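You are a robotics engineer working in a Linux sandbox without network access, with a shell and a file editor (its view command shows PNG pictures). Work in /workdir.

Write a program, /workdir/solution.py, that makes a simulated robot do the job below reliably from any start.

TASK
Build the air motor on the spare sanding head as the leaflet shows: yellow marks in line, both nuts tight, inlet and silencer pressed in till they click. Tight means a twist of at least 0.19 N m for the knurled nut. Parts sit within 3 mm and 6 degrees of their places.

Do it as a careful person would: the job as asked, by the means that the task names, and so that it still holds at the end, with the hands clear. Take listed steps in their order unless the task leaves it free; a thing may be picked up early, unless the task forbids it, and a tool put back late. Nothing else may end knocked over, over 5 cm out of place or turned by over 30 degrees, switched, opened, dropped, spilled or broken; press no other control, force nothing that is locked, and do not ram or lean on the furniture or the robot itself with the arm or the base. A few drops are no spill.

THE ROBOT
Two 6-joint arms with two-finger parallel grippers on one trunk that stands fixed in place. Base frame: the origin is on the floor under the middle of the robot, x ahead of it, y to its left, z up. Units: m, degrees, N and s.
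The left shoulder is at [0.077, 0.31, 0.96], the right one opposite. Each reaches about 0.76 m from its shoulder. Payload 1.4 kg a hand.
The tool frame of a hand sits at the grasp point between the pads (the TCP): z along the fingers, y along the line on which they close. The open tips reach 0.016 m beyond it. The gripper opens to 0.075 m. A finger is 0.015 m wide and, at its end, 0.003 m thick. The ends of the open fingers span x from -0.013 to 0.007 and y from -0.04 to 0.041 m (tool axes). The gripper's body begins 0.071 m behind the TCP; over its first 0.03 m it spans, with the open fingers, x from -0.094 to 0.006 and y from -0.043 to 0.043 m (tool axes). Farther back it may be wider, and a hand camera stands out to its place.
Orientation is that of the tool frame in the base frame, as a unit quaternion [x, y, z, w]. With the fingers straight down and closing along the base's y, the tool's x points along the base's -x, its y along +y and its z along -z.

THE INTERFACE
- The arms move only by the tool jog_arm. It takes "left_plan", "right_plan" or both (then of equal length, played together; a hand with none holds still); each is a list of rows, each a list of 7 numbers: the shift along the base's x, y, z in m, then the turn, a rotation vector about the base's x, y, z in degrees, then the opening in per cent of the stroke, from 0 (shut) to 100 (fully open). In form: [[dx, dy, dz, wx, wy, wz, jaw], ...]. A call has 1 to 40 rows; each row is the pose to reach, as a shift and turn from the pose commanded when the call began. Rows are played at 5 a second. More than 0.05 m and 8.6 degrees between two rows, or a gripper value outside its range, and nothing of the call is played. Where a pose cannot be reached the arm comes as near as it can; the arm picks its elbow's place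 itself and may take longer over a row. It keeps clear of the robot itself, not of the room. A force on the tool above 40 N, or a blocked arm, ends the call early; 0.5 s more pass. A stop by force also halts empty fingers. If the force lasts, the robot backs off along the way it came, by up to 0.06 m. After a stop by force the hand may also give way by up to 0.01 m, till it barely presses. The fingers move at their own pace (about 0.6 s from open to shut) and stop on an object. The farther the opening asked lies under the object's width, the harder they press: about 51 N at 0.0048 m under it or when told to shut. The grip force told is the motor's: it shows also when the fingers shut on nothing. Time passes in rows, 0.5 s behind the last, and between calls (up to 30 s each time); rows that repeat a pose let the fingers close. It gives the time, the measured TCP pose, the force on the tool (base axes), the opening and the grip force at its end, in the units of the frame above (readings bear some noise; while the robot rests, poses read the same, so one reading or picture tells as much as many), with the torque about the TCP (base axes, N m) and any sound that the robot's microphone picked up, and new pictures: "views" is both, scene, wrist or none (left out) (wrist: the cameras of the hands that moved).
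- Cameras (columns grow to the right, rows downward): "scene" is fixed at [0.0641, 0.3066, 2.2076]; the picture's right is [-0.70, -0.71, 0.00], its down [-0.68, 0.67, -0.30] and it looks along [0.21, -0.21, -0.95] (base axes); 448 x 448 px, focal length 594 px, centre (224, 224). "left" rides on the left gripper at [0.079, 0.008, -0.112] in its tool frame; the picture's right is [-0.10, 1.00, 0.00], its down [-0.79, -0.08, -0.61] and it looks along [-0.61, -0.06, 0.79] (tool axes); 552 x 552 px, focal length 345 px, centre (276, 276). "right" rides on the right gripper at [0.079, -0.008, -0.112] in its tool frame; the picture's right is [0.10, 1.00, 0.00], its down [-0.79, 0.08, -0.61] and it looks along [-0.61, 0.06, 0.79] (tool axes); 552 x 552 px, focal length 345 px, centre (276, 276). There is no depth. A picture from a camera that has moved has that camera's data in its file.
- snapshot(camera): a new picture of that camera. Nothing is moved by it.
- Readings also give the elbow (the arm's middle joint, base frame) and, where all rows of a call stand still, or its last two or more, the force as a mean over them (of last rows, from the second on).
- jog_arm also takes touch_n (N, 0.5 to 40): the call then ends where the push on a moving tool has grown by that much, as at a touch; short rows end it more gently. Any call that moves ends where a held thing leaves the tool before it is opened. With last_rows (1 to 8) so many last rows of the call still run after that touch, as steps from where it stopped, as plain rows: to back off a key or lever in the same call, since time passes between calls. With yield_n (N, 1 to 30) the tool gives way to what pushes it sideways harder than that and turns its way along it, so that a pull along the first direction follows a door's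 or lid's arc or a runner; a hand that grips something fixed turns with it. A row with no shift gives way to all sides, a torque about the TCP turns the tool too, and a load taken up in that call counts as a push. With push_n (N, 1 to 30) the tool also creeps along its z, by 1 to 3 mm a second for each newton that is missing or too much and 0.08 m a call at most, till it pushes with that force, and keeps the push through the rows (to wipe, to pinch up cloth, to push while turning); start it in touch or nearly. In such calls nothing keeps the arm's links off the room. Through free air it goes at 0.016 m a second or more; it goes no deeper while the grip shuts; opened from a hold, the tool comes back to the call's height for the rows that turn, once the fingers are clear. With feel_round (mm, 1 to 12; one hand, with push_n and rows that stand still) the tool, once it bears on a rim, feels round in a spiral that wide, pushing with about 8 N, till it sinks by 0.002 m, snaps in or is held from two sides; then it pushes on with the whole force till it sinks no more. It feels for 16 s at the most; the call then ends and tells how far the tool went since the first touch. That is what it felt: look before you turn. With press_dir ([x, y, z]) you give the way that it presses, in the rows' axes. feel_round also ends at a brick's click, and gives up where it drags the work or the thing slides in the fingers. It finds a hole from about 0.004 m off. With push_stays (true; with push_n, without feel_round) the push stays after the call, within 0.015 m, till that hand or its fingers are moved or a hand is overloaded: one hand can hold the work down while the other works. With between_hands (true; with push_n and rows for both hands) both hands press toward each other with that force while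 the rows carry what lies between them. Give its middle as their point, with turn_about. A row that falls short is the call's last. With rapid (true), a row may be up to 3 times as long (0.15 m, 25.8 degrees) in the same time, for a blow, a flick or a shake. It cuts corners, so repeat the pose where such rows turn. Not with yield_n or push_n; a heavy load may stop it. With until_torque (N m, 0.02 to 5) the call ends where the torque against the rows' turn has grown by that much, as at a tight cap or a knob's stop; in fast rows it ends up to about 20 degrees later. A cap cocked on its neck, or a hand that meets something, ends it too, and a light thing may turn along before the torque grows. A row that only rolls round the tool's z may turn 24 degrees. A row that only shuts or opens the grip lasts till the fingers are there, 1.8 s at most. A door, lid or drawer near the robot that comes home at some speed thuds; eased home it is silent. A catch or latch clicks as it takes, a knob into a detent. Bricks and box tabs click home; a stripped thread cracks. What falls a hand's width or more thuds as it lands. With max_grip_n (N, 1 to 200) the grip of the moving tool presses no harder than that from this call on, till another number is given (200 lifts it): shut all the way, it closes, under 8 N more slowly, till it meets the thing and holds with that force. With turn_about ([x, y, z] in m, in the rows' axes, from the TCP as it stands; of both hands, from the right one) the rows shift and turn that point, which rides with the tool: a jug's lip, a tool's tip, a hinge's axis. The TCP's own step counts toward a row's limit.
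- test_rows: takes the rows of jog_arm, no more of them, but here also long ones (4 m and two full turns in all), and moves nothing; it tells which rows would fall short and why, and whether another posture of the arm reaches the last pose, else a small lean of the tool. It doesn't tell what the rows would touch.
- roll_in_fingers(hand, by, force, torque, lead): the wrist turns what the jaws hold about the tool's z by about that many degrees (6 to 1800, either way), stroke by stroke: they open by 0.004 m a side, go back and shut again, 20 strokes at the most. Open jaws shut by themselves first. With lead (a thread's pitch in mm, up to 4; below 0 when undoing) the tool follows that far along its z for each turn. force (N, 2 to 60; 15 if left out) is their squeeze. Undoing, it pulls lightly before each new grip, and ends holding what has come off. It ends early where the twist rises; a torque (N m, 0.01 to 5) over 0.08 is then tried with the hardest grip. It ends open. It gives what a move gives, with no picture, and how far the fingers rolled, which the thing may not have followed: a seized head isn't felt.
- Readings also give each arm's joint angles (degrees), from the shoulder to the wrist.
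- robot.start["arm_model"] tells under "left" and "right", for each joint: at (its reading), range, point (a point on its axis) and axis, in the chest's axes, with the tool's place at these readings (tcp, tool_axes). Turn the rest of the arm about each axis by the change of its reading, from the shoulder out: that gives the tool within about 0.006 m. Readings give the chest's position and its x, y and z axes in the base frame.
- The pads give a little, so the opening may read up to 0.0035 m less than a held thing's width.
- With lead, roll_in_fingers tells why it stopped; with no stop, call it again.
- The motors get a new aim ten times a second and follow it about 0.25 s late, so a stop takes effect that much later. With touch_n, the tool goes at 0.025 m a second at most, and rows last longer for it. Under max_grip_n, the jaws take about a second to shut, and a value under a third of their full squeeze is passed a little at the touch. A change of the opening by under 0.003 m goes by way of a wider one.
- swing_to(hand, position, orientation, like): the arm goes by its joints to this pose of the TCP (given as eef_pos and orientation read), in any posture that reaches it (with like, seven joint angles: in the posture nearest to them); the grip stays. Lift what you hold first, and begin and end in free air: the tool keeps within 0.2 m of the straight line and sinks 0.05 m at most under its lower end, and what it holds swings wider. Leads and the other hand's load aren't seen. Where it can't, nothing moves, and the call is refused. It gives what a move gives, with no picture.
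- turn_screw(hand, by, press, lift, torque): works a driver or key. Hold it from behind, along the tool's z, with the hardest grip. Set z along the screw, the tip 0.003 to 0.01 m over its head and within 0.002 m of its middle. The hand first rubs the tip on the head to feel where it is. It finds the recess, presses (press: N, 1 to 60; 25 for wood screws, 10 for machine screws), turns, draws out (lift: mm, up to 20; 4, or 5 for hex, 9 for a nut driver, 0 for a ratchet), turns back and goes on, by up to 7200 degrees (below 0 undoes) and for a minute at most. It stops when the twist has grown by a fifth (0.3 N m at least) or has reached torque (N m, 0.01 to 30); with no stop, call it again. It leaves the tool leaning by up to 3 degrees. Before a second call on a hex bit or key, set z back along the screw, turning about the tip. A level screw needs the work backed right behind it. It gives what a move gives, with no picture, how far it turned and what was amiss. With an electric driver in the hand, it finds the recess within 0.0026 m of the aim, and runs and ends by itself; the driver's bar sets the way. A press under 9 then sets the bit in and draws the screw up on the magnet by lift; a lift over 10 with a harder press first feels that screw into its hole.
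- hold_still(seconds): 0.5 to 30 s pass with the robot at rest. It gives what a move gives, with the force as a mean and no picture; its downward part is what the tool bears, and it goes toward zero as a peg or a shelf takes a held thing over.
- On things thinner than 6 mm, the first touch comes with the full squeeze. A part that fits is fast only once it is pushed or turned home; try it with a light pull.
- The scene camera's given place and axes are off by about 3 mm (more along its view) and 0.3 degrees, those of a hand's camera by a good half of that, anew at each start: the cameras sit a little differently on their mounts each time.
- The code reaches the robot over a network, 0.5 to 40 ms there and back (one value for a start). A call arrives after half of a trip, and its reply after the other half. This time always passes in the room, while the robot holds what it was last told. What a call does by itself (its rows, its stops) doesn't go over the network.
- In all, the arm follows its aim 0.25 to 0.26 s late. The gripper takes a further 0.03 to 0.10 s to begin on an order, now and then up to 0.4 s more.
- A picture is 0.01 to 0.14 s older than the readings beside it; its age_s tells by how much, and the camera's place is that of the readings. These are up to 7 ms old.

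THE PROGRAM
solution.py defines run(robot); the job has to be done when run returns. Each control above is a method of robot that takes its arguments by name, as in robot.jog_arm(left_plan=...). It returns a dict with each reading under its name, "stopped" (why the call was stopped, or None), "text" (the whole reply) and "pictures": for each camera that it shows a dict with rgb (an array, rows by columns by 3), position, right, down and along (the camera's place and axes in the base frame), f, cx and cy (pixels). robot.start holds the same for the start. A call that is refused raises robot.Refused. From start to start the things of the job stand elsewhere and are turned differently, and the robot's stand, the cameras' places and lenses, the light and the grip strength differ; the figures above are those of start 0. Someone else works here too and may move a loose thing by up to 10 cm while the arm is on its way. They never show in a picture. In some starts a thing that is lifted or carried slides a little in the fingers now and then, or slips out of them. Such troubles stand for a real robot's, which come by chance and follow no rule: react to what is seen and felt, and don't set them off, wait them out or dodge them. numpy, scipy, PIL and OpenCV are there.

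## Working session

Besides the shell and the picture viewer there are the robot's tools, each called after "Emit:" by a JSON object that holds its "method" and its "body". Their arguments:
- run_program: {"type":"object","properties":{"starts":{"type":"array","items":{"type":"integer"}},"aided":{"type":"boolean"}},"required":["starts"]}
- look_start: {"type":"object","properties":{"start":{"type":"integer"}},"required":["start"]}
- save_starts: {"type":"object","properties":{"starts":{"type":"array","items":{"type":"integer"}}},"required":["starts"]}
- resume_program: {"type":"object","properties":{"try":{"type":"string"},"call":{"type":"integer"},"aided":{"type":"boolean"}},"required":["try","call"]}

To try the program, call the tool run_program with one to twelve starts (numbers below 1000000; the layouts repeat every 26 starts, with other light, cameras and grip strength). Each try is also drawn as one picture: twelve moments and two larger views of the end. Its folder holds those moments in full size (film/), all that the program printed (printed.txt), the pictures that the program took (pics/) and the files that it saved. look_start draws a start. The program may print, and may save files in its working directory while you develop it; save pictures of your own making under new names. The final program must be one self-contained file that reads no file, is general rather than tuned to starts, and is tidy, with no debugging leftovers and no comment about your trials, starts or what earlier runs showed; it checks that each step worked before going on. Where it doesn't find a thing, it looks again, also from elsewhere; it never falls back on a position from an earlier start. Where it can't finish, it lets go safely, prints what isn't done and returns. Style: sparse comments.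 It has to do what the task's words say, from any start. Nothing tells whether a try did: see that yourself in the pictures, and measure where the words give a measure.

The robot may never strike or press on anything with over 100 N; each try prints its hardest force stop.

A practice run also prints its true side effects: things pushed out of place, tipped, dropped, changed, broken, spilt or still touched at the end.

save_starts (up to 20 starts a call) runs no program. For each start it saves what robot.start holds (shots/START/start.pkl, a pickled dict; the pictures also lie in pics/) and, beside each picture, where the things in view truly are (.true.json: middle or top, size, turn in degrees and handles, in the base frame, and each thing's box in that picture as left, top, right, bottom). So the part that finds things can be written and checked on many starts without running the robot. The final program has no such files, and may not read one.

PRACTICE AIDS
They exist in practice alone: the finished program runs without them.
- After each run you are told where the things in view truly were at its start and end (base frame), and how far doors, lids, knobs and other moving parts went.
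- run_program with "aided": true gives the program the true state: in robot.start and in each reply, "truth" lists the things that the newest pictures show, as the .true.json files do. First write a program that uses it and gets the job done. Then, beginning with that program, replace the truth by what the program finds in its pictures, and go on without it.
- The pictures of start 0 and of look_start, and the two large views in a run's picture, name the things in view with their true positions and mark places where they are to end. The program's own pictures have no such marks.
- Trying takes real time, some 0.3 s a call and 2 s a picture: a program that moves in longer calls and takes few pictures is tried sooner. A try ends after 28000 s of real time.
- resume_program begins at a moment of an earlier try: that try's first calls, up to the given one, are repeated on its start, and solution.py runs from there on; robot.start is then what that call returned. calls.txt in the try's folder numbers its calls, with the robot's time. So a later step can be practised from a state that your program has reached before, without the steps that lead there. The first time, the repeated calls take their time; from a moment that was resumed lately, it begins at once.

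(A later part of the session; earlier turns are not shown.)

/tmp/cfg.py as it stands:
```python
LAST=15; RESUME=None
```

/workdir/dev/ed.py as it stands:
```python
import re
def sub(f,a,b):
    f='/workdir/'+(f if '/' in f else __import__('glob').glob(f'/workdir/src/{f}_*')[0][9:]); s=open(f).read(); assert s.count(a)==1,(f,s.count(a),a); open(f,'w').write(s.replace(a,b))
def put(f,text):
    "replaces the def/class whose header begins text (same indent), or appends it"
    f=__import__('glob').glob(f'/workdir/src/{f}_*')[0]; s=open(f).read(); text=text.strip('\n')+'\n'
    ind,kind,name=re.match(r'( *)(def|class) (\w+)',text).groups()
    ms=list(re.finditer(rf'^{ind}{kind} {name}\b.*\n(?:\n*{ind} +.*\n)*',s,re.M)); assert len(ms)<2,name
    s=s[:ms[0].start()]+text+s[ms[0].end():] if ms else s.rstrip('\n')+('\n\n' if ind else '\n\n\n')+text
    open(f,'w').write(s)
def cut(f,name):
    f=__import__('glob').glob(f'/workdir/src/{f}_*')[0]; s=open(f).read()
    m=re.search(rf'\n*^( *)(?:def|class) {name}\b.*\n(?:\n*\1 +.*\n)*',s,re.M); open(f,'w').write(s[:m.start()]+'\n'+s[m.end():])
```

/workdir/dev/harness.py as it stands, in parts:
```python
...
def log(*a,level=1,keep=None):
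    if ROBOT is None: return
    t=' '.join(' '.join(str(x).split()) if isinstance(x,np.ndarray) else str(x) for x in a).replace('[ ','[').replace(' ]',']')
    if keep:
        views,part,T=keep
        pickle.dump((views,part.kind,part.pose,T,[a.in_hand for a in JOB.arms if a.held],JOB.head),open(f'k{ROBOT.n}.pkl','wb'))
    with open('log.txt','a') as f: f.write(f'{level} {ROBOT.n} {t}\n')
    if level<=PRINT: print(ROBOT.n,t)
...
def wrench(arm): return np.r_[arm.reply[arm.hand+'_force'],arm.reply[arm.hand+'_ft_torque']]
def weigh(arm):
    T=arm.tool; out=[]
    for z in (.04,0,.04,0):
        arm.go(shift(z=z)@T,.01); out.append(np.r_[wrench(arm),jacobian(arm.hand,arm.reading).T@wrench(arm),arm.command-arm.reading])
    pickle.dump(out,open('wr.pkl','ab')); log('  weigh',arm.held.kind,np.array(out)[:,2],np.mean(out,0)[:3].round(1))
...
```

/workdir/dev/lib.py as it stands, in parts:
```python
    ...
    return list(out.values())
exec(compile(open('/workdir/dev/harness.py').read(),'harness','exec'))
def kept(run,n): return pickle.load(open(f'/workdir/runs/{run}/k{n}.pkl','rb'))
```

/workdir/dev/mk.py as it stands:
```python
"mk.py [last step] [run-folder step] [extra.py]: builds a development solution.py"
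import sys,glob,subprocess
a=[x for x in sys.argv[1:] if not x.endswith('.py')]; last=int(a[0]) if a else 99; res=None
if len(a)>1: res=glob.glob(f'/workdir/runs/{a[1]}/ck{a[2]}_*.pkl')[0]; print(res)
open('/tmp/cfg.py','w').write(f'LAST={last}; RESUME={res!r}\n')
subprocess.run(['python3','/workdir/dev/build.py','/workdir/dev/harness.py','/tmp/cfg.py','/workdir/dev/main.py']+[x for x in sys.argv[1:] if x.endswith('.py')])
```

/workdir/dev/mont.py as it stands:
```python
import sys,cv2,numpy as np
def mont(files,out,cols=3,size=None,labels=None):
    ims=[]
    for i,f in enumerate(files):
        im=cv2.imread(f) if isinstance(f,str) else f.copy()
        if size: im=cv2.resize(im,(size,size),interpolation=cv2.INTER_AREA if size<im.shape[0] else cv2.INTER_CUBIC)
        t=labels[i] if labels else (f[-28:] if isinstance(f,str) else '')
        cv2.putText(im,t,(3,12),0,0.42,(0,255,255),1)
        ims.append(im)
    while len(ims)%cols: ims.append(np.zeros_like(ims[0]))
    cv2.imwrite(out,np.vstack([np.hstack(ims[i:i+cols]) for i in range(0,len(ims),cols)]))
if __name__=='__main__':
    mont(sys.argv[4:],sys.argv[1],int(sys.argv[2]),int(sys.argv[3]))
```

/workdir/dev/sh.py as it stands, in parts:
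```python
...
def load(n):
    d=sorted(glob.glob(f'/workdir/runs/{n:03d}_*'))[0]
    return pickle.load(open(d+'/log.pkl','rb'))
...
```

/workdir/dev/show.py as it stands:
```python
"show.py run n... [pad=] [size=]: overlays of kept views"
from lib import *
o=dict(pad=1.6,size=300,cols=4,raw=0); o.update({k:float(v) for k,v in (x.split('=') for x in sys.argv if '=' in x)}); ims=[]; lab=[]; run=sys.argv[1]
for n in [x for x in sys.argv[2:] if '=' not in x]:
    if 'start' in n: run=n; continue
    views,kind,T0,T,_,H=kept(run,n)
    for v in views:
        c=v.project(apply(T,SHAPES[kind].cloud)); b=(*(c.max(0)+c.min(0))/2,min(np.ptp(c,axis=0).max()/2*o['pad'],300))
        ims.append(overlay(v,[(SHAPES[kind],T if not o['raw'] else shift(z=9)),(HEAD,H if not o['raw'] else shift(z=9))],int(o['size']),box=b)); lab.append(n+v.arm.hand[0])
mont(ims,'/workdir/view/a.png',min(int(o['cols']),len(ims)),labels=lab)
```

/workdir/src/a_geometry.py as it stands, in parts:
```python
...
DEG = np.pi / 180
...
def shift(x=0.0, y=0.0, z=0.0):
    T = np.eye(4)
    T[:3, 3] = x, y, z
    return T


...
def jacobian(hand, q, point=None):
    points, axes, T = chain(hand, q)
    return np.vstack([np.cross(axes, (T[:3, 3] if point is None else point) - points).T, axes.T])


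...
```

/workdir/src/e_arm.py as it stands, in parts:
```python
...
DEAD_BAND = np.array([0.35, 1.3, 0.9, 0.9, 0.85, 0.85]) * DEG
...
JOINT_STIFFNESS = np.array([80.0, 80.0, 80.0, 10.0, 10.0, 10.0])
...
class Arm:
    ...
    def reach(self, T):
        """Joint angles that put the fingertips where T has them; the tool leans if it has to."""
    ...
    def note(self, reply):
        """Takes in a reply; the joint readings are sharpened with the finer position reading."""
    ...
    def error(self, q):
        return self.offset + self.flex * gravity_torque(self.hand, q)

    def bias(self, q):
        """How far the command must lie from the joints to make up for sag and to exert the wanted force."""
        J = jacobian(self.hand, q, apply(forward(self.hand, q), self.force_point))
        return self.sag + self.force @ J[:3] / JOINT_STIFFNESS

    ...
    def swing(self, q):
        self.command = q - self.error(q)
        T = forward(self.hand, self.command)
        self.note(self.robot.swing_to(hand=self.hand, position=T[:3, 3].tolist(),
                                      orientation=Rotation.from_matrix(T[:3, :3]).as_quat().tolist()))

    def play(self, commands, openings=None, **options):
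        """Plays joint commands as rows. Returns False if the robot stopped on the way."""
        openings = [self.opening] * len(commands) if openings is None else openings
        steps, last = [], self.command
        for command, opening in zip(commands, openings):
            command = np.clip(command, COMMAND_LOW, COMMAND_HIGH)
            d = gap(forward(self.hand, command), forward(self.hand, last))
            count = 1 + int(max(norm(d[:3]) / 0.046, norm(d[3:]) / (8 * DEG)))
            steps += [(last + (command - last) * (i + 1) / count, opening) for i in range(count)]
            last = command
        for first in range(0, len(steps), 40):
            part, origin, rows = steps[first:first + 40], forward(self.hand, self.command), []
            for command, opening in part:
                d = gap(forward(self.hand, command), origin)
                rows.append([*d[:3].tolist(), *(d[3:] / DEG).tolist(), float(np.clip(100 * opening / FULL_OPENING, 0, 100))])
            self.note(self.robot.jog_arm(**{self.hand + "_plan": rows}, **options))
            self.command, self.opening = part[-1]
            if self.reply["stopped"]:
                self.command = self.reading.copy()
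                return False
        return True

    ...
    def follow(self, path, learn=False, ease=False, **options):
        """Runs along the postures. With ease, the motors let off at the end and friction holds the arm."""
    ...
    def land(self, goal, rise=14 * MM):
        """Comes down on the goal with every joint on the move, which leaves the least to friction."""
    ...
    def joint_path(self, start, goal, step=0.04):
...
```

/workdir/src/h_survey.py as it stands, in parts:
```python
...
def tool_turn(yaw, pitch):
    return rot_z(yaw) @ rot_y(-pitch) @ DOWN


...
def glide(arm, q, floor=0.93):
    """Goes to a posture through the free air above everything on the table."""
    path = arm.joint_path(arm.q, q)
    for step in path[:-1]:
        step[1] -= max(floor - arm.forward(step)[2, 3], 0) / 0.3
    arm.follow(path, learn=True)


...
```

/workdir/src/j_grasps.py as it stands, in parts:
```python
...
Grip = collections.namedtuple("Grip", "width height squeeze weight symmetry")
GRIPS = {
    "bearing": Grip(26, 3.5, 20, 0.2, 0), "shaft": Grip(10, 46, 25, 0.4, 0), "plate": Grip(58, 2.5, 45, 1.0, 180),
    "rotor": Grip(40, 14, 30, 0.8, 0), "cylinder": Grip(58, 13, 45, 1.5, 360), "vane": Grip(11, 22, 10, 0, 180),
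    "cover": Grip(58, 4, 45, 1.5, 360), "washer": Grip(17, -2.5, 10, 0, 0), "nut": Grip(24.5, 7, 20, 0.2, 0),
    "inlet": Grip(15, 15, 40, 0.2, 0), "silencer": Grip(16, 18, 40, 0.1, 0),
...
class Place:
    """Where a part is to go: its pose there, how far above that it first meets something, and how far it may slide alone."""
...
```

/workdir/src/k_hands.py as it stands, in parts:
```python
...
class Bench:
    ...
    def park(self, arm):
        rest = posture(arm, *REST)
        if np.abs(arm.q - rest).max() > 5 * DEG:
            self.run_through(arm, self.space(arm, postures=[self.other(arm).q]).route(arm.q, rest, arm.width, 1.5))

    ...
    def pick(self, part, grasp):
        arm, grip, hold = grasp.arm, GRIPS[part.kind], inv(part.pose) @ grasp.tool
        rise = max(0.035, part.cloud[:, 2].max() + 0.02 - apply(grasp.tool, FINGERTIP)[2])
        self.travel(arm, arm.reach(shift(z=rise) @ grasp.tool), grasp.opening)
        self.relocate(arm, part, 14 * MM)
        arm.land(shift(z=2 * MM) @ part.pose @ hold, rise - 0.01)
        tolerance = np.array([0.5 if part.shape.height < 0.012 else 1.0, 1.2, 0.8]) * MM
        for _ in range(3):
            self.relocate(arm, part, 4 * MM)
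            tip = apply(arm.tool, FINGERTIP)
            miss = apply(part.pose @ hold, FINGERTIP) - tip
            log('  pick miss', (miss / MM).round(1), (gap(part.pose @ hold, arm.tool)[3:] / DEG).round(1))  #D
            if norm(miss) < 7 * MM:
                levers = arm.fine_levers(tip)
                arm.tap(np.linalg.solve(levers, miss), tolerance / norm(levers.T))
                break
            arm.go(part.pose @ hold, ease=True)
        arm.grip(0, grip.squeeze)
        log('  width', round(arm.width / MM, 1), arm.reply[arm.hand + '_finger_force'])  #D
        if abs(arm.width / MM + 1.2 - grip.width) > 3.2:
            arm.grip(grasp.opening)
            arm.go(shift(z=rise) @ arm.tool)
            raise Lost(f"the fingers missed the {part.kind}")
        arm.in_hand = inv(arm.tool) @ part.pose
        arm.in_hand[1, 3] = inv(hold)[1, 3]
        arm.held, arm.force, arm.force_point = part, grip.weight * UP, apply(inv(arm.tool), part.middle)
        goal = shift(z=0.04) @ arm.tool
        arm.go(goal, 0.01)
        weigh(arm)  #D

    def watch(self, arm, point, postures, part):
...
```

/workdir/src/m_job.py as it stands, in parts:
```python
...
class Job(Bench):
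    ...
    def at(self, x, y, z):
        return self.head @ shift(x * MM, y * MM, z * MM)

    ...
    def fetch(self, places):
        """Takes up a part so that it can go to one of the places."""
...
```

```bash
cd /workdir; grep cwd runs/016_start0/log.txt; lg(){ awk -v a=$2 -v b=$3 -v l=${4:-1} '$1<=l && $2>=a && $2<=b && $3!="tap" && $3!="camera"' runs/016_start$1/log.txt | cut -d' ' -f2- | sed 's/-0\. /0 /g; s/ 0\. / 0 /g; s/ 0\./ ./g; s/-0\./-./g; s/  */ /g'; }; echo 16; lg 16 140 215 2; echo 15; lg 15 100 198; grep -h weigh runs/016*/log.txt | awk '{print $4,$NF}' | sort | tr '\n' ' '
```

```text
1 68 cwd /workdir/runs/016_start0
16
147 held [-.1 .1 0 -.1 -.2 .1] .73 121
147 engage [-.8 1.3 -7.3 .7 .5 .] aside .83 
155 held [-.1 0 0 0 -.1 .] .71 98
155 engage [0.3 -.6 5.9 -.1 -.3 -.] aside 1.38 sunk
156 slide [-.2 -.2 1.1 -.1 .1 .] 0
161 inspect [0.6 .2 .6 .1 0 .] .76 144
161 FETCH plate [0.315 .035 .74] right 1.68 pitch 20
164 relocate plate [-5.1 2.9 .3 -.1 .1 .1] .87 160
165 land [-.12 -.28 .04 .22 .26 -.05] [0.9 3. 1.6 -5. -1.7 1.6] sag [0.06 -.05 -.18 -.16 -.02 .03]
166 relocate plate [0.4 .3 -.1 .1 -.1 -.2] .84 160
166 pick miss [0.5 .5 -3.7] [-.1 -.3 -.1]
169 width 57.8 50.2
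174 weigh plate [-6.6 -1.1 -7.4 -2.4] [0. -.2 -4.4]
178 land [0. .63 .32 -.02 .28 -.3] [0.7 -.6 4.1 -3.1 -1.7 1.7] sag [-.04 -.85 -.84 -.08 -.19 .24]
180 held [0.3 0 -.9 .2 -.3 .2] .79 284
180 engage [2.6 1.1 .3 0 -1. .6] aside 2.77 
181 land [-.2 .71 -.37 .25 -.2 .13] [0.7 -.6 4.2 -3.2 -1.7 1.7] sag [0.1 -1.3 -.61 -.24 -.05 .16]
183 held [0. .1 0 -.1 -.2 -.1] .78 285
183 engage [-.7 2.6 .2 .3 -.5 .] aside 2.72 
184 land [0.06 .58 .16 -.06 -.28 .08] [0.7 -.7 4.3 -3.2 -1.7 1.7] sag [0.05 -1.66 -.71 -.2 .14 .1]
186 held [-.1 0 .2 0 -.1 -.1] .81 283
186 engage [0.3 1. 1.3 .5 -.4 -.2] aside .89 
187 land [-.1 .44 -.28 .14 .07 .21] [0.7 -.7 4.3 -3.2 -1.7 1.7] sag [0.13 -1.94 -.54 -.29 .09 -.04]
189 held [0.1 0 -.2 0 0 -.1] .83 284
189 engage [-.5 .7 -2.2 .2 -.3 -.1] aside .93 
194 held [0 0 .1 .1 0 -.1] .79 282
194 engage [0.5 0 -1.5 .1 -.4 -.3] aside .7 sunk
197 held [0. -.1 -.1 0 0 -.] .79 281
197 engage [1.2 -1. -.8 .3 -.4 -.5] aside 1.62 sunk
198 land [0.08 -.06 .07 .11 -.23 .09] [0.7 -.7 4.3 -3.2 -1.7 1.7] sag [0.06 -1.9 -.58 -.36 .25 -.1]
200 held [0 .1 0 -.1 0 .1] .8 284
200 engage [1. .2 -4.2 .3 -.1 -.1] aside 1.68 
211 held [-.2 0 .6 .2 -.2 .] .44 288
211 engage [-.1 -.8 -6.3 .1 .5 .] aside .76 
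15
108 engage [0.4 .3 3.1 0 .2 -.] aside .46 sunk
113 inspect [0. -.5 5.7 -.5 -.8 -.1] .64 166
113 FETCH shaft [0.626 .251 .746] left 1.84 pitch 30
115 relocate shaft [-.3 -1.5 -1.2 .1 0 .] .92 62
117 relocate shaft [0.2 .7 .6 0 0 .] .85 62
117 pick miss [1.6 .2 -2.3] [-.1 -.3 -.]
120 width 8.9 34.9
125 weigh shaft [-2. 1.8 -1.5 2.3] [0.2 -.1 .1]
130 engage [-7. .6 -1.5 .4 1.5 .] aside 7.37 
133 engage [1.2 0 -4.2 -.2 -.6 .] aside 2.56 
144 engage [-1.8 2.1 -7.4 .2 -.5 -.] aside .8 
155 engage [-1.5 .7 3.8 0 0 -.] aside 3.13 sunk
157 slide [3.8 -3.5 7.3 -.8 -.7 .3] 0
159 slide [4.1 -3.5 7.6 -.7 -.8 -.1] 0
164 inspect [0.4 -1.6 4.3 1.2 1.9 -.] .71 105
164 FETCH plate [0.506 -.254 .74] right 1.66 pitch 35
166 relocate plate [-6.8 -.3 -.3 0 . -.1] .79 162
168 relocate plate [0.3 .7 .1 0 .1 .2] .85 162
168 pick miss [7.8 1.3 2.5] [-.1 -1.9 1.]
170 relocate plate [0.1 -.1 .2 0 0 -.1] .84 162
170 pick miss [7.8 1.4 2.7] [0.1 -1.8 .6]
172 relocate plate [0.1 -.1 0 0 0 .1] .84 162
172 pick miss [7.9 1.4 2.7] [0.1 -1.8 .5]
174 width 58.0 41.7
179 weigh plate [-6.7 -1. -6.4 -1.9] [0.3 -.3 -4.]
184 engage [-.5 3.4 .3 -.4 -.9 .5] aside 3.8 
187 engage [0.2 .5 2.5 .3 -.5 -.1] aside .38 
189 slide [-.4 2.1 69.5 .6 -.1 -.2] 55
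191 slide [0.1 1.1 69.6 1.6 0 -.4] 48
193 slide [-.2 1.7 69.6 1.2 -.4 -.3] 48
198 inspect [-.4 .4 69.7 .2 6. .1] .72 326
198 Traceback (most recent call last):
bearing -0.4] bearing -0.6] bearing -0.7] bearing -0.7] bearing -0.7] bearing -1.1] cylinder -3.] plate -4.1] plate -4.2] plate -4.4] plate -4.] plate -5.] rotor -2.2] rotor -2.3] rotor -2.6] shaft -0.6] shaft -0.6] shaft -0.8] shaft -1.] shaft 0.1] vane 0.] 
```

```bash
cd /workdir/dev && cat > t.py <<'E'
from lib import *
R=[]
for f in glob.glob('/workdir/runs/016*/wr.pkl'):
    f=open(f,'rb')
    while 1:
        try: R+=pickle.load(f)
        except EOFError: break
R=np.array(R)
for j in range(6):
    p=np.polyfit(R[:,12+j],R[:,6+j],1); print(j,p.round(2),np.std(R[:,6+j]-np.polyval(p,R[:,12+j])).round(3),(np.std(R[:,12+j])/DEG).round(2))
E
python3 t.py
```

```text
0 [-24.29   0.02] 0.187 0.24
1 [-33.49   0.29] 0.427 1.54
2 [-32.45   0.15] 0.4 1.05
3 [1.03 0.03] 0.188 1.1
4 [-3.72 -0.01] 0.103 0.77
5 [-2.94  0.  ] 0.033 0.59
```

```bash
cd /workdir && cat > dev/lg <<'E'
#!/bin/bash
# lg run from to [level]
awk -v a=$2 -v b=$3 -v l=${4:-1} '$1<=l && $2>=a && $2<=b && (l>2 || $3!="tap" && $3!="camera")' /workdir/runs/$1/log.txt | cut -d' ' -f2- | sed -E 's/-?0\.([] ])/0\1/g; s/([[ -])0\./\1./g; s/  */ /g'
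E
chmod +x dev/lg; dev/lg 016_start5 170 260 1; echo; dev/lg 016_start19 170 225 2; echo; dev/lg 016_start13 120 140 3; cd dev; python3 show.py 016_start15 144 155 164 016_start19 $(ls ../runs/016_start19/k2* | tail -1 | sed 's/.*k//;s/.pkl//') size=330 pad=1.3
```

```text
171 relocate plate [-.1 -.5 .6 0 -.1 0] .81 158
171 pick miss [.4 .2 -1.1] [-.1 -.4 -.3]
174 width 57.9 43.4
179 weigh plate [-5.9 -1.9 -6.4 -2.6] [.1 -1. -4.2]
184 engage [.9 -.9 2.1 .2 -.9 .1] aside 1.23 
187 engage [2. 1.7 .2 .6 -.9 .1] aside 2.54 
190 engage [.3 -.9 .5 .2 -.3 -.1] aside 1.02 
193 engage [.7 -.6 -1.8 .2 -.4 0] aside 1.09 
200 engage [.4 .3 2.7 .8 -.7 0] aside .09 sunk
201 slide [-.1 -1.2 51.6 -.3 .4 -.1] 55
202 slide [-.2 -.2 30.8 .2 -.3 0] 30
203 slide [.2 .2 8.5 0 -.1 -.1] 9
204 slide [0 .3 0 .2 -.3 -.1] 0
209 inspect [-.5 .1 .5 -.1 -.1 0] .89 295
209 FETCH rotor [.416 .372 .74] left 1.83 pitch 30
211 relocate rotor [-1.6 -.3 2.1 .2 -.2 -3.] .68 189
213 relocate rotor [.1 1.4 .4 0 -.1 -1.2] .7 189
213 pick miss [2.5 1.4 -1.3] [0 -.1 -1.5]
216 width 39.3 28.6
221 weigh rotor [-4.1 -.1 -3.9 -.9] [.2 -.1 -2.2]
226 engage [1.9 -3.2 -1.4 -.8 -.6 0] aside 4.39 
229 engage [0 -.8 -.7 -.7 -.4 0] aside .94 
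232 engage [-2.4 1.4 -1.2 -.3 -.2 0] aside 2.77 
241 engage [-.2 .9 -.1 -.3 -.8 0] aside 1.04 
244 engage [-.3 -2.8 -1.4 -.3 -.3 0] aside 3.22 
255 engage [.2 -.2 -2.4 .6 -.6 0] aside .79 

173 inspect [-.1 1.2 2.2 .8 -.2 .1] .59 281
173 FETCH rotor [.429 .494 .74] left 1.89 pitch 15
175 relocate rotor [-1.8 .1 .4 -.1 -.3 -3.2] .67 187
176 land [-.01 -.01 -.3 .12 -.07 .3] [.9 3. 1.5 -4.5 -1.6 1.6] sag [.11 -.08 -.34 -.22 -.07 -.1]
177 relocate rotor [.3 .3 -.2 -.2 -.1 -.9] .62 188
177 pick miss [-1.4 0 -3.5] [-.1 .1 -1.1]
180 width 39.2 29.6
185 weigh rotor [-5.2 -1. -4.9 .9] [-.2 0 -2.6]
187 land [.25 .75 .07 -.29 -.21 -.27] [.8 0 3.1 -3.4 -1.7 1.6] sag [-.1 -.51 -.27 -.09 .07 .08]
189 held [.2 .2 -.6 0 -.3 .6] .51 238
189 mate [0 0 0 -.3 -.1 0] .38 57
189 engage [-.5 -1.8 -1.1 0 -.2 0] aside 1.93 
195 held [-.1 0 .2 .1 -.1 .2] .48 239
195 mate [0 -.1 0 1.2 .6 0] .33 52
195 engage [-.6 .3 -1.2 .7 -.3 0] aside .4 
199 held [0 0 .1 0 .1 .1] .51 238
199 mate [0 -.1 0 .7 .1 0] .41 53
199 engage [.3 -1.1 .8 .4 -.7 0] aside 1.05 sunk
202 held [-.1 0 .1 0 0 .1] .53 237
202 mate [0 -.2 0 1.8 -.1 0] .52 37
202 engage [2.6 -5.6 7.7 -.3 -1.6 0] aside 4.78 sunk
203 land [-.18 .53 -.26 .2 .25 .21] [.8 0 3.2 -3.4 -1.7 1.6] sag [.03 -.51 -.11 -.22 -.1 -.06]
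205 held [-.1 -.1 .1 .1 0 0] .51 243
205 mate [.2 -.2 0 1.7 1.8 0] .64 61
205 engage [3.5 -2.1 -1.9 -.5 -.4 0] aside 4.53 
206 land [-.02 -.3 .77 -.13 .05 -.04] [.8 0 3.2 -3.4 -1.7 1.6] sag [.04 -.51 -.59 -.14 -.13 -.03]
208 held [0 0 0 0 -.1 -.1] .52 241
208 mate [.1 -.1 0 .4 0 0] .69 65
208 engage [2. -1.9 -3.4 -.2 -.2 0] aside 3.51 
219 held [0 0 0 0 .1 0] .53 245
219 mate [0 -.1 0 .1 -.1 0] .74 70
219 engage [-.4 .2 -3.9 .5 .1 0] aside .36 
223 held [0 0 0 0 0 0] .54 242
223 mate [.1 -.1 0 .1 .1 0] .66 59
223 engage [-.1 -.2 -.7 .3 -.1 0] aside .24 sunk

120 camera r [1.3 .1 .5 .1 0 -.1] .84 355 4
120 inspect [0 -.1 .9 -.1 0 0] .78 160
120 FETCH shaft [.573 .298 .746] left 1.89 pitch 15
122 relocate shaft [1.5 -2.1 -1.3 0 0 0] .95 60
123 land [-.12 .65 -1.1 1.01 -.1 .02] [.7 1.6 4.5 -6.1 -1.6 1.8] sag [.07 .08 -.04 -.25 0 -.14]
124 relocate shaft [.1 1.7 -.2 .1 -.1 0] .92 60
124 pick miss [.6 3. -1.4] [.2 -.6 .1]
125 tap [.17 0 .95] [.05 .02 .86]
126 tap [.12 0 0] [.36 -.08 -.1]
127 tap [-.24 0 0] [-.06 -.12 .14]
128 tap [-.17 0 0] [.01 -.01 .03]
129 tap [-.19 0 0] [0 -.02 .03]
130 tap [-.19 0 0] [.58 .97 -.07]
131 tap [-.76 -.99 0] [-2.88 -1.77 .03]
132 tap [2.12 .78 0] [2.93 .8 .11]
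133 tap [-.81 0 0] [-1.36 -.16 -.14]
134 width .0 38.6
136 Traceback (most recent call last):Traceback (most recent call last):
  File "/workdir/dev/show.py", line 6, in <module>
    views,kind,T0,T,_,H=kept(run,n)
                        ~~~~^^^^^^^
  File "/workdir/dev/lib.py", line 61, in kept
    def kept(run,n): return pickle.load(open(f'/workdir/runs/{run}/k{n}.pkl','rb'))
                                        ~~~~^^^^^^^^^^^^^^^^^^^^^^^^^^^^^^^^^^^^^^
FileNotFoundError: [Errno 2] No such file or directory: '/workdir/runs/016_start19/kl.pkl'
```

View /workdir/view/a.png

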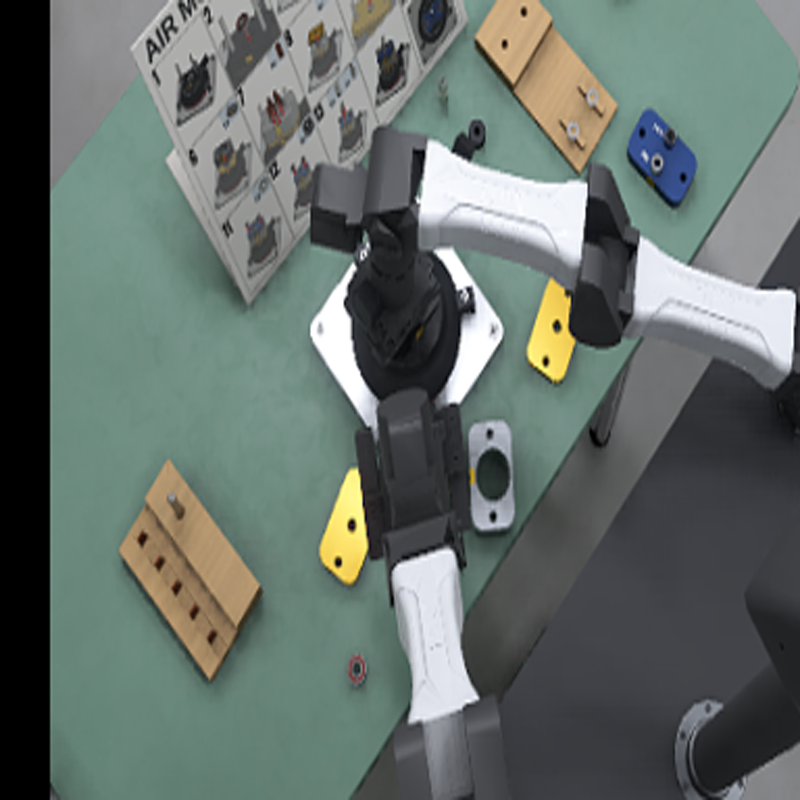

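```bash
cd /workdir/dev && python3 - <<'E'
from ed import *
sub('j','''"bearing": Grip(26, 3.5, 20, 0.2, 0), "shaft": Grip(10, 46, 25, 0.4, 0), "plate": Grip(58, 2.5, 45, 1.0, 180),
    "rotor": Grip(40, 14, 30, 0.8, 0), "cylinder": Grip(58, 13, 45, 1.5, 360), "vane": Grip(11, 22, 10, 0, 180),
    "cover": Grip(58, 4, 45, 1.5, 360),''','''"bearing": Grip(26, 3.5, 20, 0.3, 0), "shaft": Grip(10, 46, 25, 0.4, 0), "plate": Grip(58, 2.5, 45, 3.9, 180),
    "rotor": Grip(40, 14, 30, 2.2, 0), "cylinder": Grip(58, 13, 45, 2.8, 360), "vane": Grip(11, 22, 10, 0, 180),
    "cover": Grip(58, 4, 45, 2.1, 360),''')
sub('k','        weigh(arm)  #D\n','')
sub('e','''            self.note(self.robot.jog_arm(**{self.hand + "_plan": rows}, **options))
''','''            before = self.reading  #D
            self.note(self.robot.jog_arm(**{self.hand + "_plan": rows}, **options))
            trace(self, before, part, options)  #D
''')
open('harness.py','a').write('''
def trace(arm,before,part,options):
    r=arm.reply
    with open('trace.pkl','ab') as f: pickle.dump(dict(n=ROBOT.n,h=arm.hand,r0=before,c0=arm.command,c=np.array([c for c,_ in part]),r=arm.reading,off=arm.offset,w=wrench(arm),force=arm.force,fp=arm.force_point,width=arm.width,by=sys._getframe(2).f_code.co_name,reply={k:v for k,v in r.items() if k not in('pictures','truth')},opt=options),f)
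import os
START=int(os.getcwd().split('start')[-1]) if '_start' in os.getcwd() else -1
''')
open('lib.py','a').write('''
def traces(run):
    f=open(f'/workdir/runs/{run}/trace.pkl','rb'); R=[]
    while 1:
        try: R.append(pickle.load(f))
        except EOFError: return R
''')
E
cat > x1.py <<'E'
def experiment(J):
    arm=J.arms[0]; rng=np.random.default_rng(1)
    for x,y,z,yaw,p in ((.57,.3,.87,0,15),(.45,.1,.96,-30,22),(.33,.3,.87,0,0)):
        T=shift(x,y,z)@tool_turn(yaw*DEG,p*DEG); glide(arm,arm.reach(shift(z=.04)@T)); arm.land(T,.03); q0=arm.reach(T)
        for k in range(14):
            arm.follow(arm.joint_path(arm.q,q0+rng.normal(size=6)*DEG*[.6,1,1.5,2,2,2],.006))
        for k in range(40):
            c=arm.reading+arm.bias(arm.q); s=np.sign(q0-arm.q+rng.normal(size=6)*DEG)*(rng.random(6)<.45)
            n=rng.integers(1,4)
            arm.play([c+s*DEAD_BAND*rng.uniform(.9,[2.6,2,1.8][n-1],6)]*n+[c]*int(rng.random()<.8))
E
python3 mk.py 2 016_start13 1 x1.py;  python3 show.py 016_start15 144 155 164 016_start19 202 size=330 pad=1.3
```

```text
/workdir/runs/016_start13/ck1_120.pkl
```

View /workdir/view/a.png

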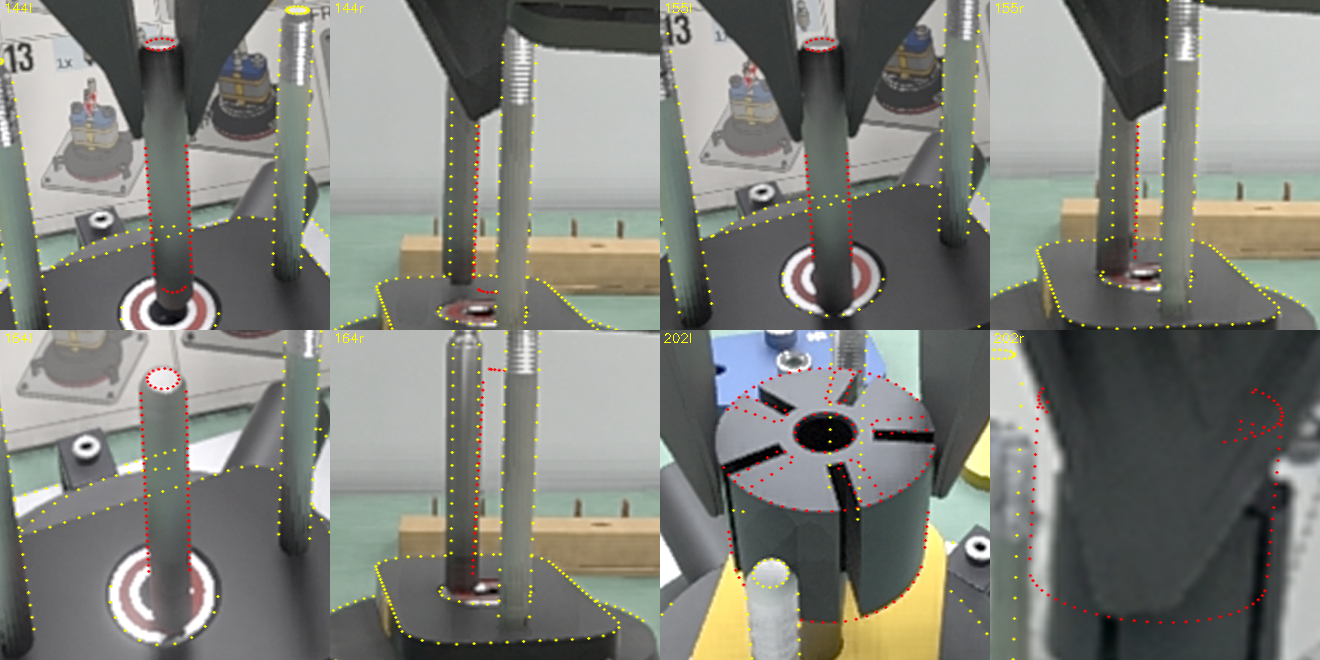

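Emit:
{"method": "resume_program", "body": {"try": "016_start13", "call": 120, "aided": true}}

```text
start 13: the program ran to its end; ended at 226 s after 18 calls; force stops 0; side effects: none; picture: runs/017_start13/film.png
truly, at the start (base frame, m): ball bearing middle [0.387, 0.177, 0.744], turned 68.0 degrees; ball bearing middle [0.29, -0.044, 0.744], turned 87.0 degrees; motor shaft middle [0.573, 0.298, 0.781], turned -110.0 degrees; end plate middle [0.288, -0.135, 0.745], turned -13.0 degrees; end plate middle [0.299, -0.266, 0.745], turned -125.0 degrees; rotor middle [0.492, 0.203, 0.755], turned -8.0 degrees; motor cylinder middle [0.328, 0.379, 0.755], turned -4.0 degrees; vane middle [0.492, 0.38, 0.761], turned -110.0 degrees; vane middle [0.522, 0.369, 0.761], turned -110.0 degrees; vane middle [0.553, 0.358, 0.761], turned -110.0 degrees; vane middle [0.583, 0.347, 0.761], turned -110.0 degrees; vane middle [0.613, 0.336, 0.761], turned -110.0 degrees; motor cover middle [0.505, -0.198, 0.754], turned 87.0 degrees; washer middle [0.407, -0.315, 0.757], turned -90.0 degrees; washer middle [0.407, -0.359, 0.757], turned -90.0 degrees; knurled nut middle [0.435, -0.482, 0.749], turned 16.0 degrees
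truly, at the end (base frame, m): ball bearing middle [0.387, 0.177, 0.744], turned 68.0 degrees; ball bearing middle [0.44, -0.002, 0.806], turned 105.0 degrees; motor shaft middle [0.573, 0.298, 0.781], turned -110.0 degrees; end plate middle [0.288, -0.135, 0.745], turned -13.0 degrees; end plate middle [0.299, -0.266, 0.745], turned -125.0 degrees; rotor middle [0.492, 0.203, 0.755], turned -8.0 degrees; motor cylinder middle [0.328, 0.379, 0.755], turned -4.0 degrees; vane middle [0.492, 0.38, 0.761], turned -110.0 degrees; vane middle [0.522, 0.369, 0.761], turned -110.0 degrees; vane middle [0.553, 0.358, 0.761], turned -110.0 degrees; vane middle [0.583, 0.347, 0.761], turned -110.0 degrees; vane middle [0.613, 0.336, 0.761], turned -110.0 degrees; motor cover middle [0.505, -0.198, 0.754], turned 87.0 degrees; washer middle [0.407, -0.315, 0.757], turned -90.0 degrees; washer middle [0.407, -0.359, 0.757], turned -90.0 degrees; knurled nut middle [0.435, -0.482, 0.749], turned 16.0 degrees
step None 138     return self._answer()
           ~~~~~~~~~~~~^^
Refused: row 4 steps farther than a row can; nothing moved

real 33 cpu 1
```

```bash
cd /workdir/dev && cat > t.py <<'E'
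from lib import *
for t in traces('017_start13'): print(t['n'],len(t['c']),(t['r']/DEG).round(1),((t['c'][-1]-t['r'])/DEG).round(2),t['reply']['time_s'],[l for l in t['reply']['text'].split('\n') if not l.startswith(('left_','right_','chest','time'))])
E
python3 t.py
```

```text
121 14 [-41.1   5.4 111.   33.6  10.1  21.5] [ 42.16  51.61 -73.51  36.82 -12.31 -20.44] 151.2 ['left hand out of reach, approached as far as the arm can: row 3 (row 3: the arm would meet the other arm; short by 0.007 m and 1.0 degrees)', "left joints allow a turn about the tool's z of: [0.0, -100.0]"]
122 40 [-41.1   5.4 110.9  34.9   9.7  21.1] [ 42.74  49.61 -61.64  24.98 -11.72 -19.78] 152.0 ['left hand out of reach, approached as far as the arm can: row 1 (row 1: the arm would meet the other arm; short by 0.045 m and 3.0 degrees)', "left joints allow a turn about the tool's z of: [0.0, -100.0]"]
123 40 [-41.1   5.4 110.9  34.9   9.7  21.1] [ 21.76  26.67 -31.26  12.67  -6.7  -11.04] 152.8 ['left hand out of reach, approached as far as the arm can: row 1 (row 1: the arm would meet the other arm; short by 0.048 m and 3.0 degrees)', "left joints allow a turn about the tool's z of: [0.0, -100.0]"]
124 36 [-40.2   5.7 110.9  34.9   9.3  20.7] [ 42.84  52.11 -62.68  23.99 -11.08 -20.13] 153.7 ['left hand out of reach, approached as far as the arm can: row 2 (row 2: the arm would meet the other arm; short by 0.005 m and 0.0 degrees)', "left joints allow a turn about the tool's z of: [0.0, -100.0]"]
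125 40 [-40.2   5.7 110.9  34.9   9.2  20.6] [ 22.63  28.29 -33.54  15.18  -7.67 -11.33] 154.5 ['left hand out of reach, approached as far as the arm can: row 1 (row 1: the arm would meet the other arm; short by 0.05 m and 3.0 degrees)', "left joints allow a turn about the tool's z of: [0.0, -100.0]"]
126 31 [-18.4  10.6 111.9  28.2 -18.3   1. ] [ 20.51  47.02 -63.61  33.89  14.76  -0.22] 161.2 ["left joints allow a turn about the tool's z of: [130.0, -110.0]"]
127 40 [-17.4   8.1 115.9  27.5  -4.    7.7] [ 15.49  39.72 -55.83  28.47  -1.16  -6.72] 169.8 ["left joints allow a turn about the tool's z of: [130.0, -110.0]"]
128 10 [-11.7  12.5 113.3  29.1  -1.8   5.7] [ 13.65  44.38 -66.29  33.58   0.26  -4.54] 172.3 ["left joints allow a turn about the tool's z of: [130.0, -110.0]"]
129 40 [-11.6  13.  113.3  28.3   2.3   5.4] [ 13.53  43.75 -65.55  32.65  -1.31  -3.7 ] 180.9 ["left joints allow a turn about the tool's z of: [130.0, -110.0]"]
130 1 [-11.5  13.  113.2  28.3   2.1   5.4] [ 13.47  43.74 -65.5   32.61  -1.09  -3.7 ] 181.7 ["left joints allow a turn about the tool's z of: [130.0, -110.0]"]
131 40 [-13.1  11.6 112.3  27.5  -1.4   4.9] [ 13.85  43.58 -64.86  33.09  -1.8   -4.78] 190.2 ["left joints allow a turn about the tool's z of: [120.0, -120.0]"]
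132 38 [ -9.3  10.5 113.4  33.2  -0.1   4.9] [ 13.01  45.45 -66.26  32.35  -0.2   -3.89] 198.4 ["left joints allow a turn about the tool's z of: [130.0, -120.0]"]
133 40 [-11.3  11.1 113.3  29.5  -4.8   3.1] [ 13.46  44.29 -65.33  32.19  -1.26  -4.79] 207.0 ["left joints allow a turn about the tool's z of: [120.0, -120.0]"]
134 1 [-11.3  11.3 113.1  29.5  -4.9   3.1] [ 13.39  44.06 -65.16  32.18  -1.19  -4.78] 207.7 ["left joints allow a turn about the tool's z of: [120.0, -120.0]"]
135 40 [-10.9  11.9 113.7  28.3  -0.8   2.8] [ 13.24  44.17 -66.12  33.38  -0.75  -4.12] 216.3 ["left joints allow a turn about the tool's z of: [120.0, -120.0]"]
136 1 [-10.8  11.9 113.6  28.3  -0.9   2.8] [ 13.21  44.17 -66.05  33.36  -0.62  -4.13] 217.0 ["left joints allow a turn about the tool's z of: [120.0, -120.0]"]
137 40 [-10.2  13.8 114.9  26.3   0.2   2.2] [ 12.94  44.06 -66.69  33.52  -0.35  -3.51] 225.6 ["left joints allow a turn about the tool's z of: [120.0, -120.0]"]
```

```bash
cd /workdir/dev && python3 - <<'E'
from lib import *
print({k:v for k,v in traces('017_start13')[0]['reply'].items() if k!='text' and not k.startswith('right')})
from ed import *
sub('e','''            if self.reply["stopped"]:
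                self.command = self.reading.copy()
                return False
''','''            if self.reply["stopped"] or "out of reach" in self.reply["text"]:
                log('STOP', self.reply["stopped"], [l for l in self.reply["text"].split("\\n") if "reach" in l], level=0)  #D
                self.pin_command()
                return False
''')
sub('e','''    def play(''','''    def pin_command(self):
        """After a stop the commanded pose is not known; this sets it to where the arm is."""
        self.way[:] = 0
        try:
            self.swing(self.reading + self.error(self.reading + self.offset))
        except self.robot.Refused:
            self.command = self.reading.copy()

    def play(''')
s=open('x1.py').read().replace("    arm=J.arms[0];","""    J.fetch([Place('shaft',J.at(0,0,58),12,(1,))])
    arm=J.arms[0];""").replace('.87','.92'); s=s.replace("    J.fetch(","    try: J.fetch(").replace("    arm=J.arms[0];","    except Failure as e: print(e)\n    J.park(J.arms[1]); arm=J.arms[0];")
open('x1.py','w').write(s)
E
python3 mk.py 2 016_start13 1 x1.py
```

```text
{'stopped': None, 'time_s': 151.2, 'left_eef_pos': [0.3521, 0.0626, 0.9392], 'left_orientation': [0.141, 0.952, -0.061, 0.265], 'left_force': [-1.7, 2.1, -0.5], 'left_ft_torque': [0.01, -0.03, 0.04], 'left_width': 0.0748, 'left_finger_force': 0.1, 'left_joint angles': [41.1, 5.4, 0.0, 111.0, 33.6, 100.1, 21.5], 'left_elbow': [0.095, 0.2712, 1.2236], 'left hand out of reach, approached as far as the arm can': 'row 3 (row 3: the arm would meet the other arm; short by 0.007 m and 1.0 degrees)', "left joints allow a turn about the tool's z of": [0.0, -100.0], 'chest position': [-0.0, 0.0, 0.9601], 'chest axes': [[1.0, 0.0, 0.0], [0.0, 1.0, 0.0], [0.0, 0.0, 1.0]]}
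/workdir/runs/016_start13/ck1_120.pkl
```

Emit:
{"method": "resume_program", "body": {"try": "016_start13", "call": 120, "aided": true}}

```text
start 13: the program ran to its end; ended at 382 s after 176 calls; force stops 0; side effects: am shaft is still touched; picture: runs/018_start13/film.png
truly, at the start (base frame, m): ball bearing middle [0.387, 0.177, 0.744], turned 68.0 degrees; ball bearing middle [0.29, -0.044, 0.744], turned 87.0 degrees; motor shaft middle [0.573, 0.298, 0.781], turned -110.0 degrees; end plate middle [0.288, -0.135, 0.745], turned -13.0 degrees; end plate middle [0.299, -0.266, 0.745], turned -125.0 degrees; rotor middle [0.492, 0.203, 0.755], turned -8.0 degrees; motor cylinder middle [0.328, 0.379, 0.755], turned -4.0 degrees; vane middle [0.492, 0.38, 0.761], turned -110.0 degrees; vane middle [0.522, 0.369, 0.761], turned -110.0 degrees; vane middle [0.553, 0.358, 0.761], turned -110.0 degrees; vane middle [0.583, 0.347, 0.761], turned -110.0 degrees; vane middle [0.613, 0.336, 0.761], turned -110.0 degrees; motor cover middle [0.505, -0.198, 0.754], turned 87.0 degrees; washer middle [0.407, -0.315, 0.757], turned -90.0 degrees; washer middle [0.407, -0.359, 0.757], turned -90.0 degrees; knurled nut middle [0.435, -0.482, 0.749], turned 16.0 degrees
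truly, at the end (base frame, m): ball bearing middle [0.387, 0.177, 0.744], turned 68.0 degrees; ball bearing middle [0.44, -0.002, 0.806], turned 105.0 degrees; motor shaft middle [0.334, 0.305, 0.898], turned -104.0 degrees; end plate middle [0.288, -0.135, 0.745], turned -13.0 degrees; end plate middle [0.299, -0.266, 0.745], turned -125.0 degrees; rotor middle [0.492, 0.203, 0.755], turned -8.0 degrees; motor cylinder middle [0.328, 0.379, 0.755], turned -4.0 degrees; vane middle [0.523, 0.369, 0.761], turned -110.0 degrees; vane middle [0.553, 0.358, 0.761], turned -110.0 degrees; vane middle [0.583, 0.347, 0.761], turned -110.0 degrees; vane middle [0.613, 0.336, 0.761], turned -110.0 degrees; motor cover middle [0.505, -0.198, 0.754], turned 87.0 degrees; washer middle [0.407, -0.315, 0.757], turned -90.0 degrees; washer middle [0.407, -0.359, 0.757], turned -90.0 degrees; knurled nut middle [0.435, -0.482, 0.749], turned 16.0 degrees; knurled nut middle [0.501, -0.443, 0.749], turned 83.0 degrees
```

```bash
cd /workdir/dev && ./lg 018_start13 120 140 3; cat > t.py <<'E'
from lib import *
R=traces('018_start13'); tp=0
for t in R[:7]:
    print(t['n'],t['by'],len(t['c']),(t['r']/DEG).round(1),((t['c'][-1]-t['r'])/DEG).round(2),(-3*jacobian(t['h'],t['r']).T@t['w']/JOINT_STIFFNESS/DEG).round(1),round(t['reply']['time_s']-tp,1)); tp=t['reply']['time_s']
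import matplotlib; matplotlib.use('Agg'); import matplotlib.pyplot as P
f,ax=P.subplots(2,3,figsize=(15,9))
for t in R:
    if t['by']=='experiment':
        n=sum((c==t['c'][0]).all() for c in t['c']); n=n if n<len(t['c']) else 0
        for j in range(6): ax.flat[j].plot((t['c'][0]-t['r0'])[j]/DEG,(t['r']-t['r0'])[j]/DEG,'krgb'[n]+('o' if t['r'][1]>.75 else 'x' if t['r'][0]<-.2 else '+'))
for a in ax.flat: a.grid()
P.tight_layout(); P.savefig('../view/a.png',dpi=85)
E
python3 t.py
```

```text
120 FETCH shaft [.573 .298 .746] left 1.89 pitch 15
122 relocate shaft [1.5 -2.1 -1.1 .1 0 0] .92 62
123 land [-.16 .65 -1.04 .86 -.06 .02] [.7 1.6 4.5 -6.1 -1.6 1.8] sag [.09 .09 -.06 -.19 -.02 -.14]
124 relocate shaft [-.1 1.8 -.5 .1 -.1 0] .9 60
124 pick miss [0 3.3 -1.4] [.2 -.6 .2]
125 tap [.17 0 1.03] [.13 -.03 .79]
126 width 8.4 29.0
130 land [.08 -.57 1.14 -.57 -.07 .1] [.7 3.6 -.2 -.4 -1.6 1.8] sag [.03 .4 -.63 .16 .03 -.17]
121 follow 25 [-0.1 54.5 54.3 54.6 -2.8 -2.9] [-0.18  1.85 -0.35 -0.11  0.11 -0.32] [ 0.5  1.6  1.4  5.3  1.1 -0.6] 156.2
123 follow 7 [-0.  57.4 57.5 48.7 -2.3 -2.1] [ 0.36 -0.13  0.36 -0.46 -0.   -0.14] [ 0.6  0.2  0.9  7.   1.7 -0.8] 2.1
125 tap 3 [-0.  57.4 57.6 48.7 -1.5 -2.1] [ 0.36  0.17  0.28 -0.38  0.2  -0.14] [ 0.2  0.7  0.8  4.6  1.1 -0.3] 1.2
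126 grip 2 [-0.  57.5 57.6 48.6 -1.5 -2.1] [ 0.36  0.16  0.28 -0.38  0.2  -0.14] [ 1.1  1.3  1.4  6.2  3.4 -0.4] 1.7
127 follow 7 [ 0.3 56.8 51.3 56.5 -2.  -2. ] [ 0.24 -2.53 -0.72  0.6  -0.55  0.59] [ 1.  -2.2 -1.3 -1.   1.8 -0.3] 2.0
128 follow 16 [ -3.1  -9.6 107.8  69.3   0.2   1.6] [-0.05 -1.21  1.33 -0.95 -0.87 -1.16] [-0.7  0.6  2.6 12.9 -4.2 -0.3] 3.7
129 follow 9 [ 0.8 50.5 37.6 71.1 -1.   2.3] [ 0.39 -1.45 -2.47  1.51  0.77  0.81] [-0.1 -1.3 -1.  -2.7 -0.   0.9] 2.4Traceback (most recent call last):
  File "/workdir/dev/t.py", line 5, in <module>
    import matplotlib; matplotlib.use('Agg'); import matplotlib.pyplot as P
    ^^^^^^^^^^^^^^^^^
ModuleNotFoundError: No module named 'matplotlib'
```

```bash
cd /workdir/dev && cat >> lib.py <<'E'
def scatter(pts,size=(420,330),xs=1,ys=.5):
    "pts: x,y,colour,marker"
    P=np.array(pts,float); lo,hi=P[:,:2].min(0),P[:,:2].max(0); lo,hi=lo-.05*(hi-lo),hi+.05*(hi-lo); im=np.full((size[1],size[0],3),255,'u1')
    f=lambda x,y:(int((x-lo[0])/(hi[0]-lo[0])*size[0]),int((hi[1]-y)/(hi[1]-lo[1])*size[1]))
    for x in np.arange(np.ceil(lo[0]/xs),hi[0]/xs)*xs: cv2.line(im,f(x,lo[1]),f(x,hi[1]),(210,)*3); cv2.putText(im,f'{x:g}',(f(x,0)[0],size[1]-3),0,.35,(0,0,0))
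    for y in np.arange(np.ceil(lo[1]/ys),hi[1]/ys)*ys: cv2.line(im,f(lo[0],y),f(hi[0],y),(210,)*3); cv2.putText(im,f'{y:g}',(1,f(0,y)[1]),0,.35,(0,0,0))
    for x,y,c,m in P: cv2.drawMarker(im,f(x,y),[(0,0,0),(0,0,255),(0,160,0),(255,0,0),(255,0,255),(0,160,255)][int(c)],[0,1,3,4][int(m)],6)
    return im
E
cat > t.py <<'E'
from lib import *
R=traces('018_start13'); P=[[] for j in range(6)]
for t in R:
    if t['by']=='experiment':
        n=sum((c==t['c'][0]).all() for c in t['c']); n=n if n<len(t['c']) else 0
        for j in range(6): P[j].append(((t['c'][0]-t['r0'])[j]/DEG,(t['r']-t['r0'])[j]/DEG,n,2 if t['r'][1]>.7 else 1 if t['r'][0]<-.2 else 0))
mont([scatter(p) for p in P],'/workdir/view/a.png',3)
J,_=pickle.load(open('../runs/016_start13/ck1_120.pkl','rb')); print([(a.sag/DEG).round(2) for a in J.arms])
E
python3 t.py
```

```text
[array([-0.03,  0.46, -0.23,  0.03, -0.06, -0.12]), array([-0.07,  0.43,  0.36, -0.55,  0.14,  0.18])]
```

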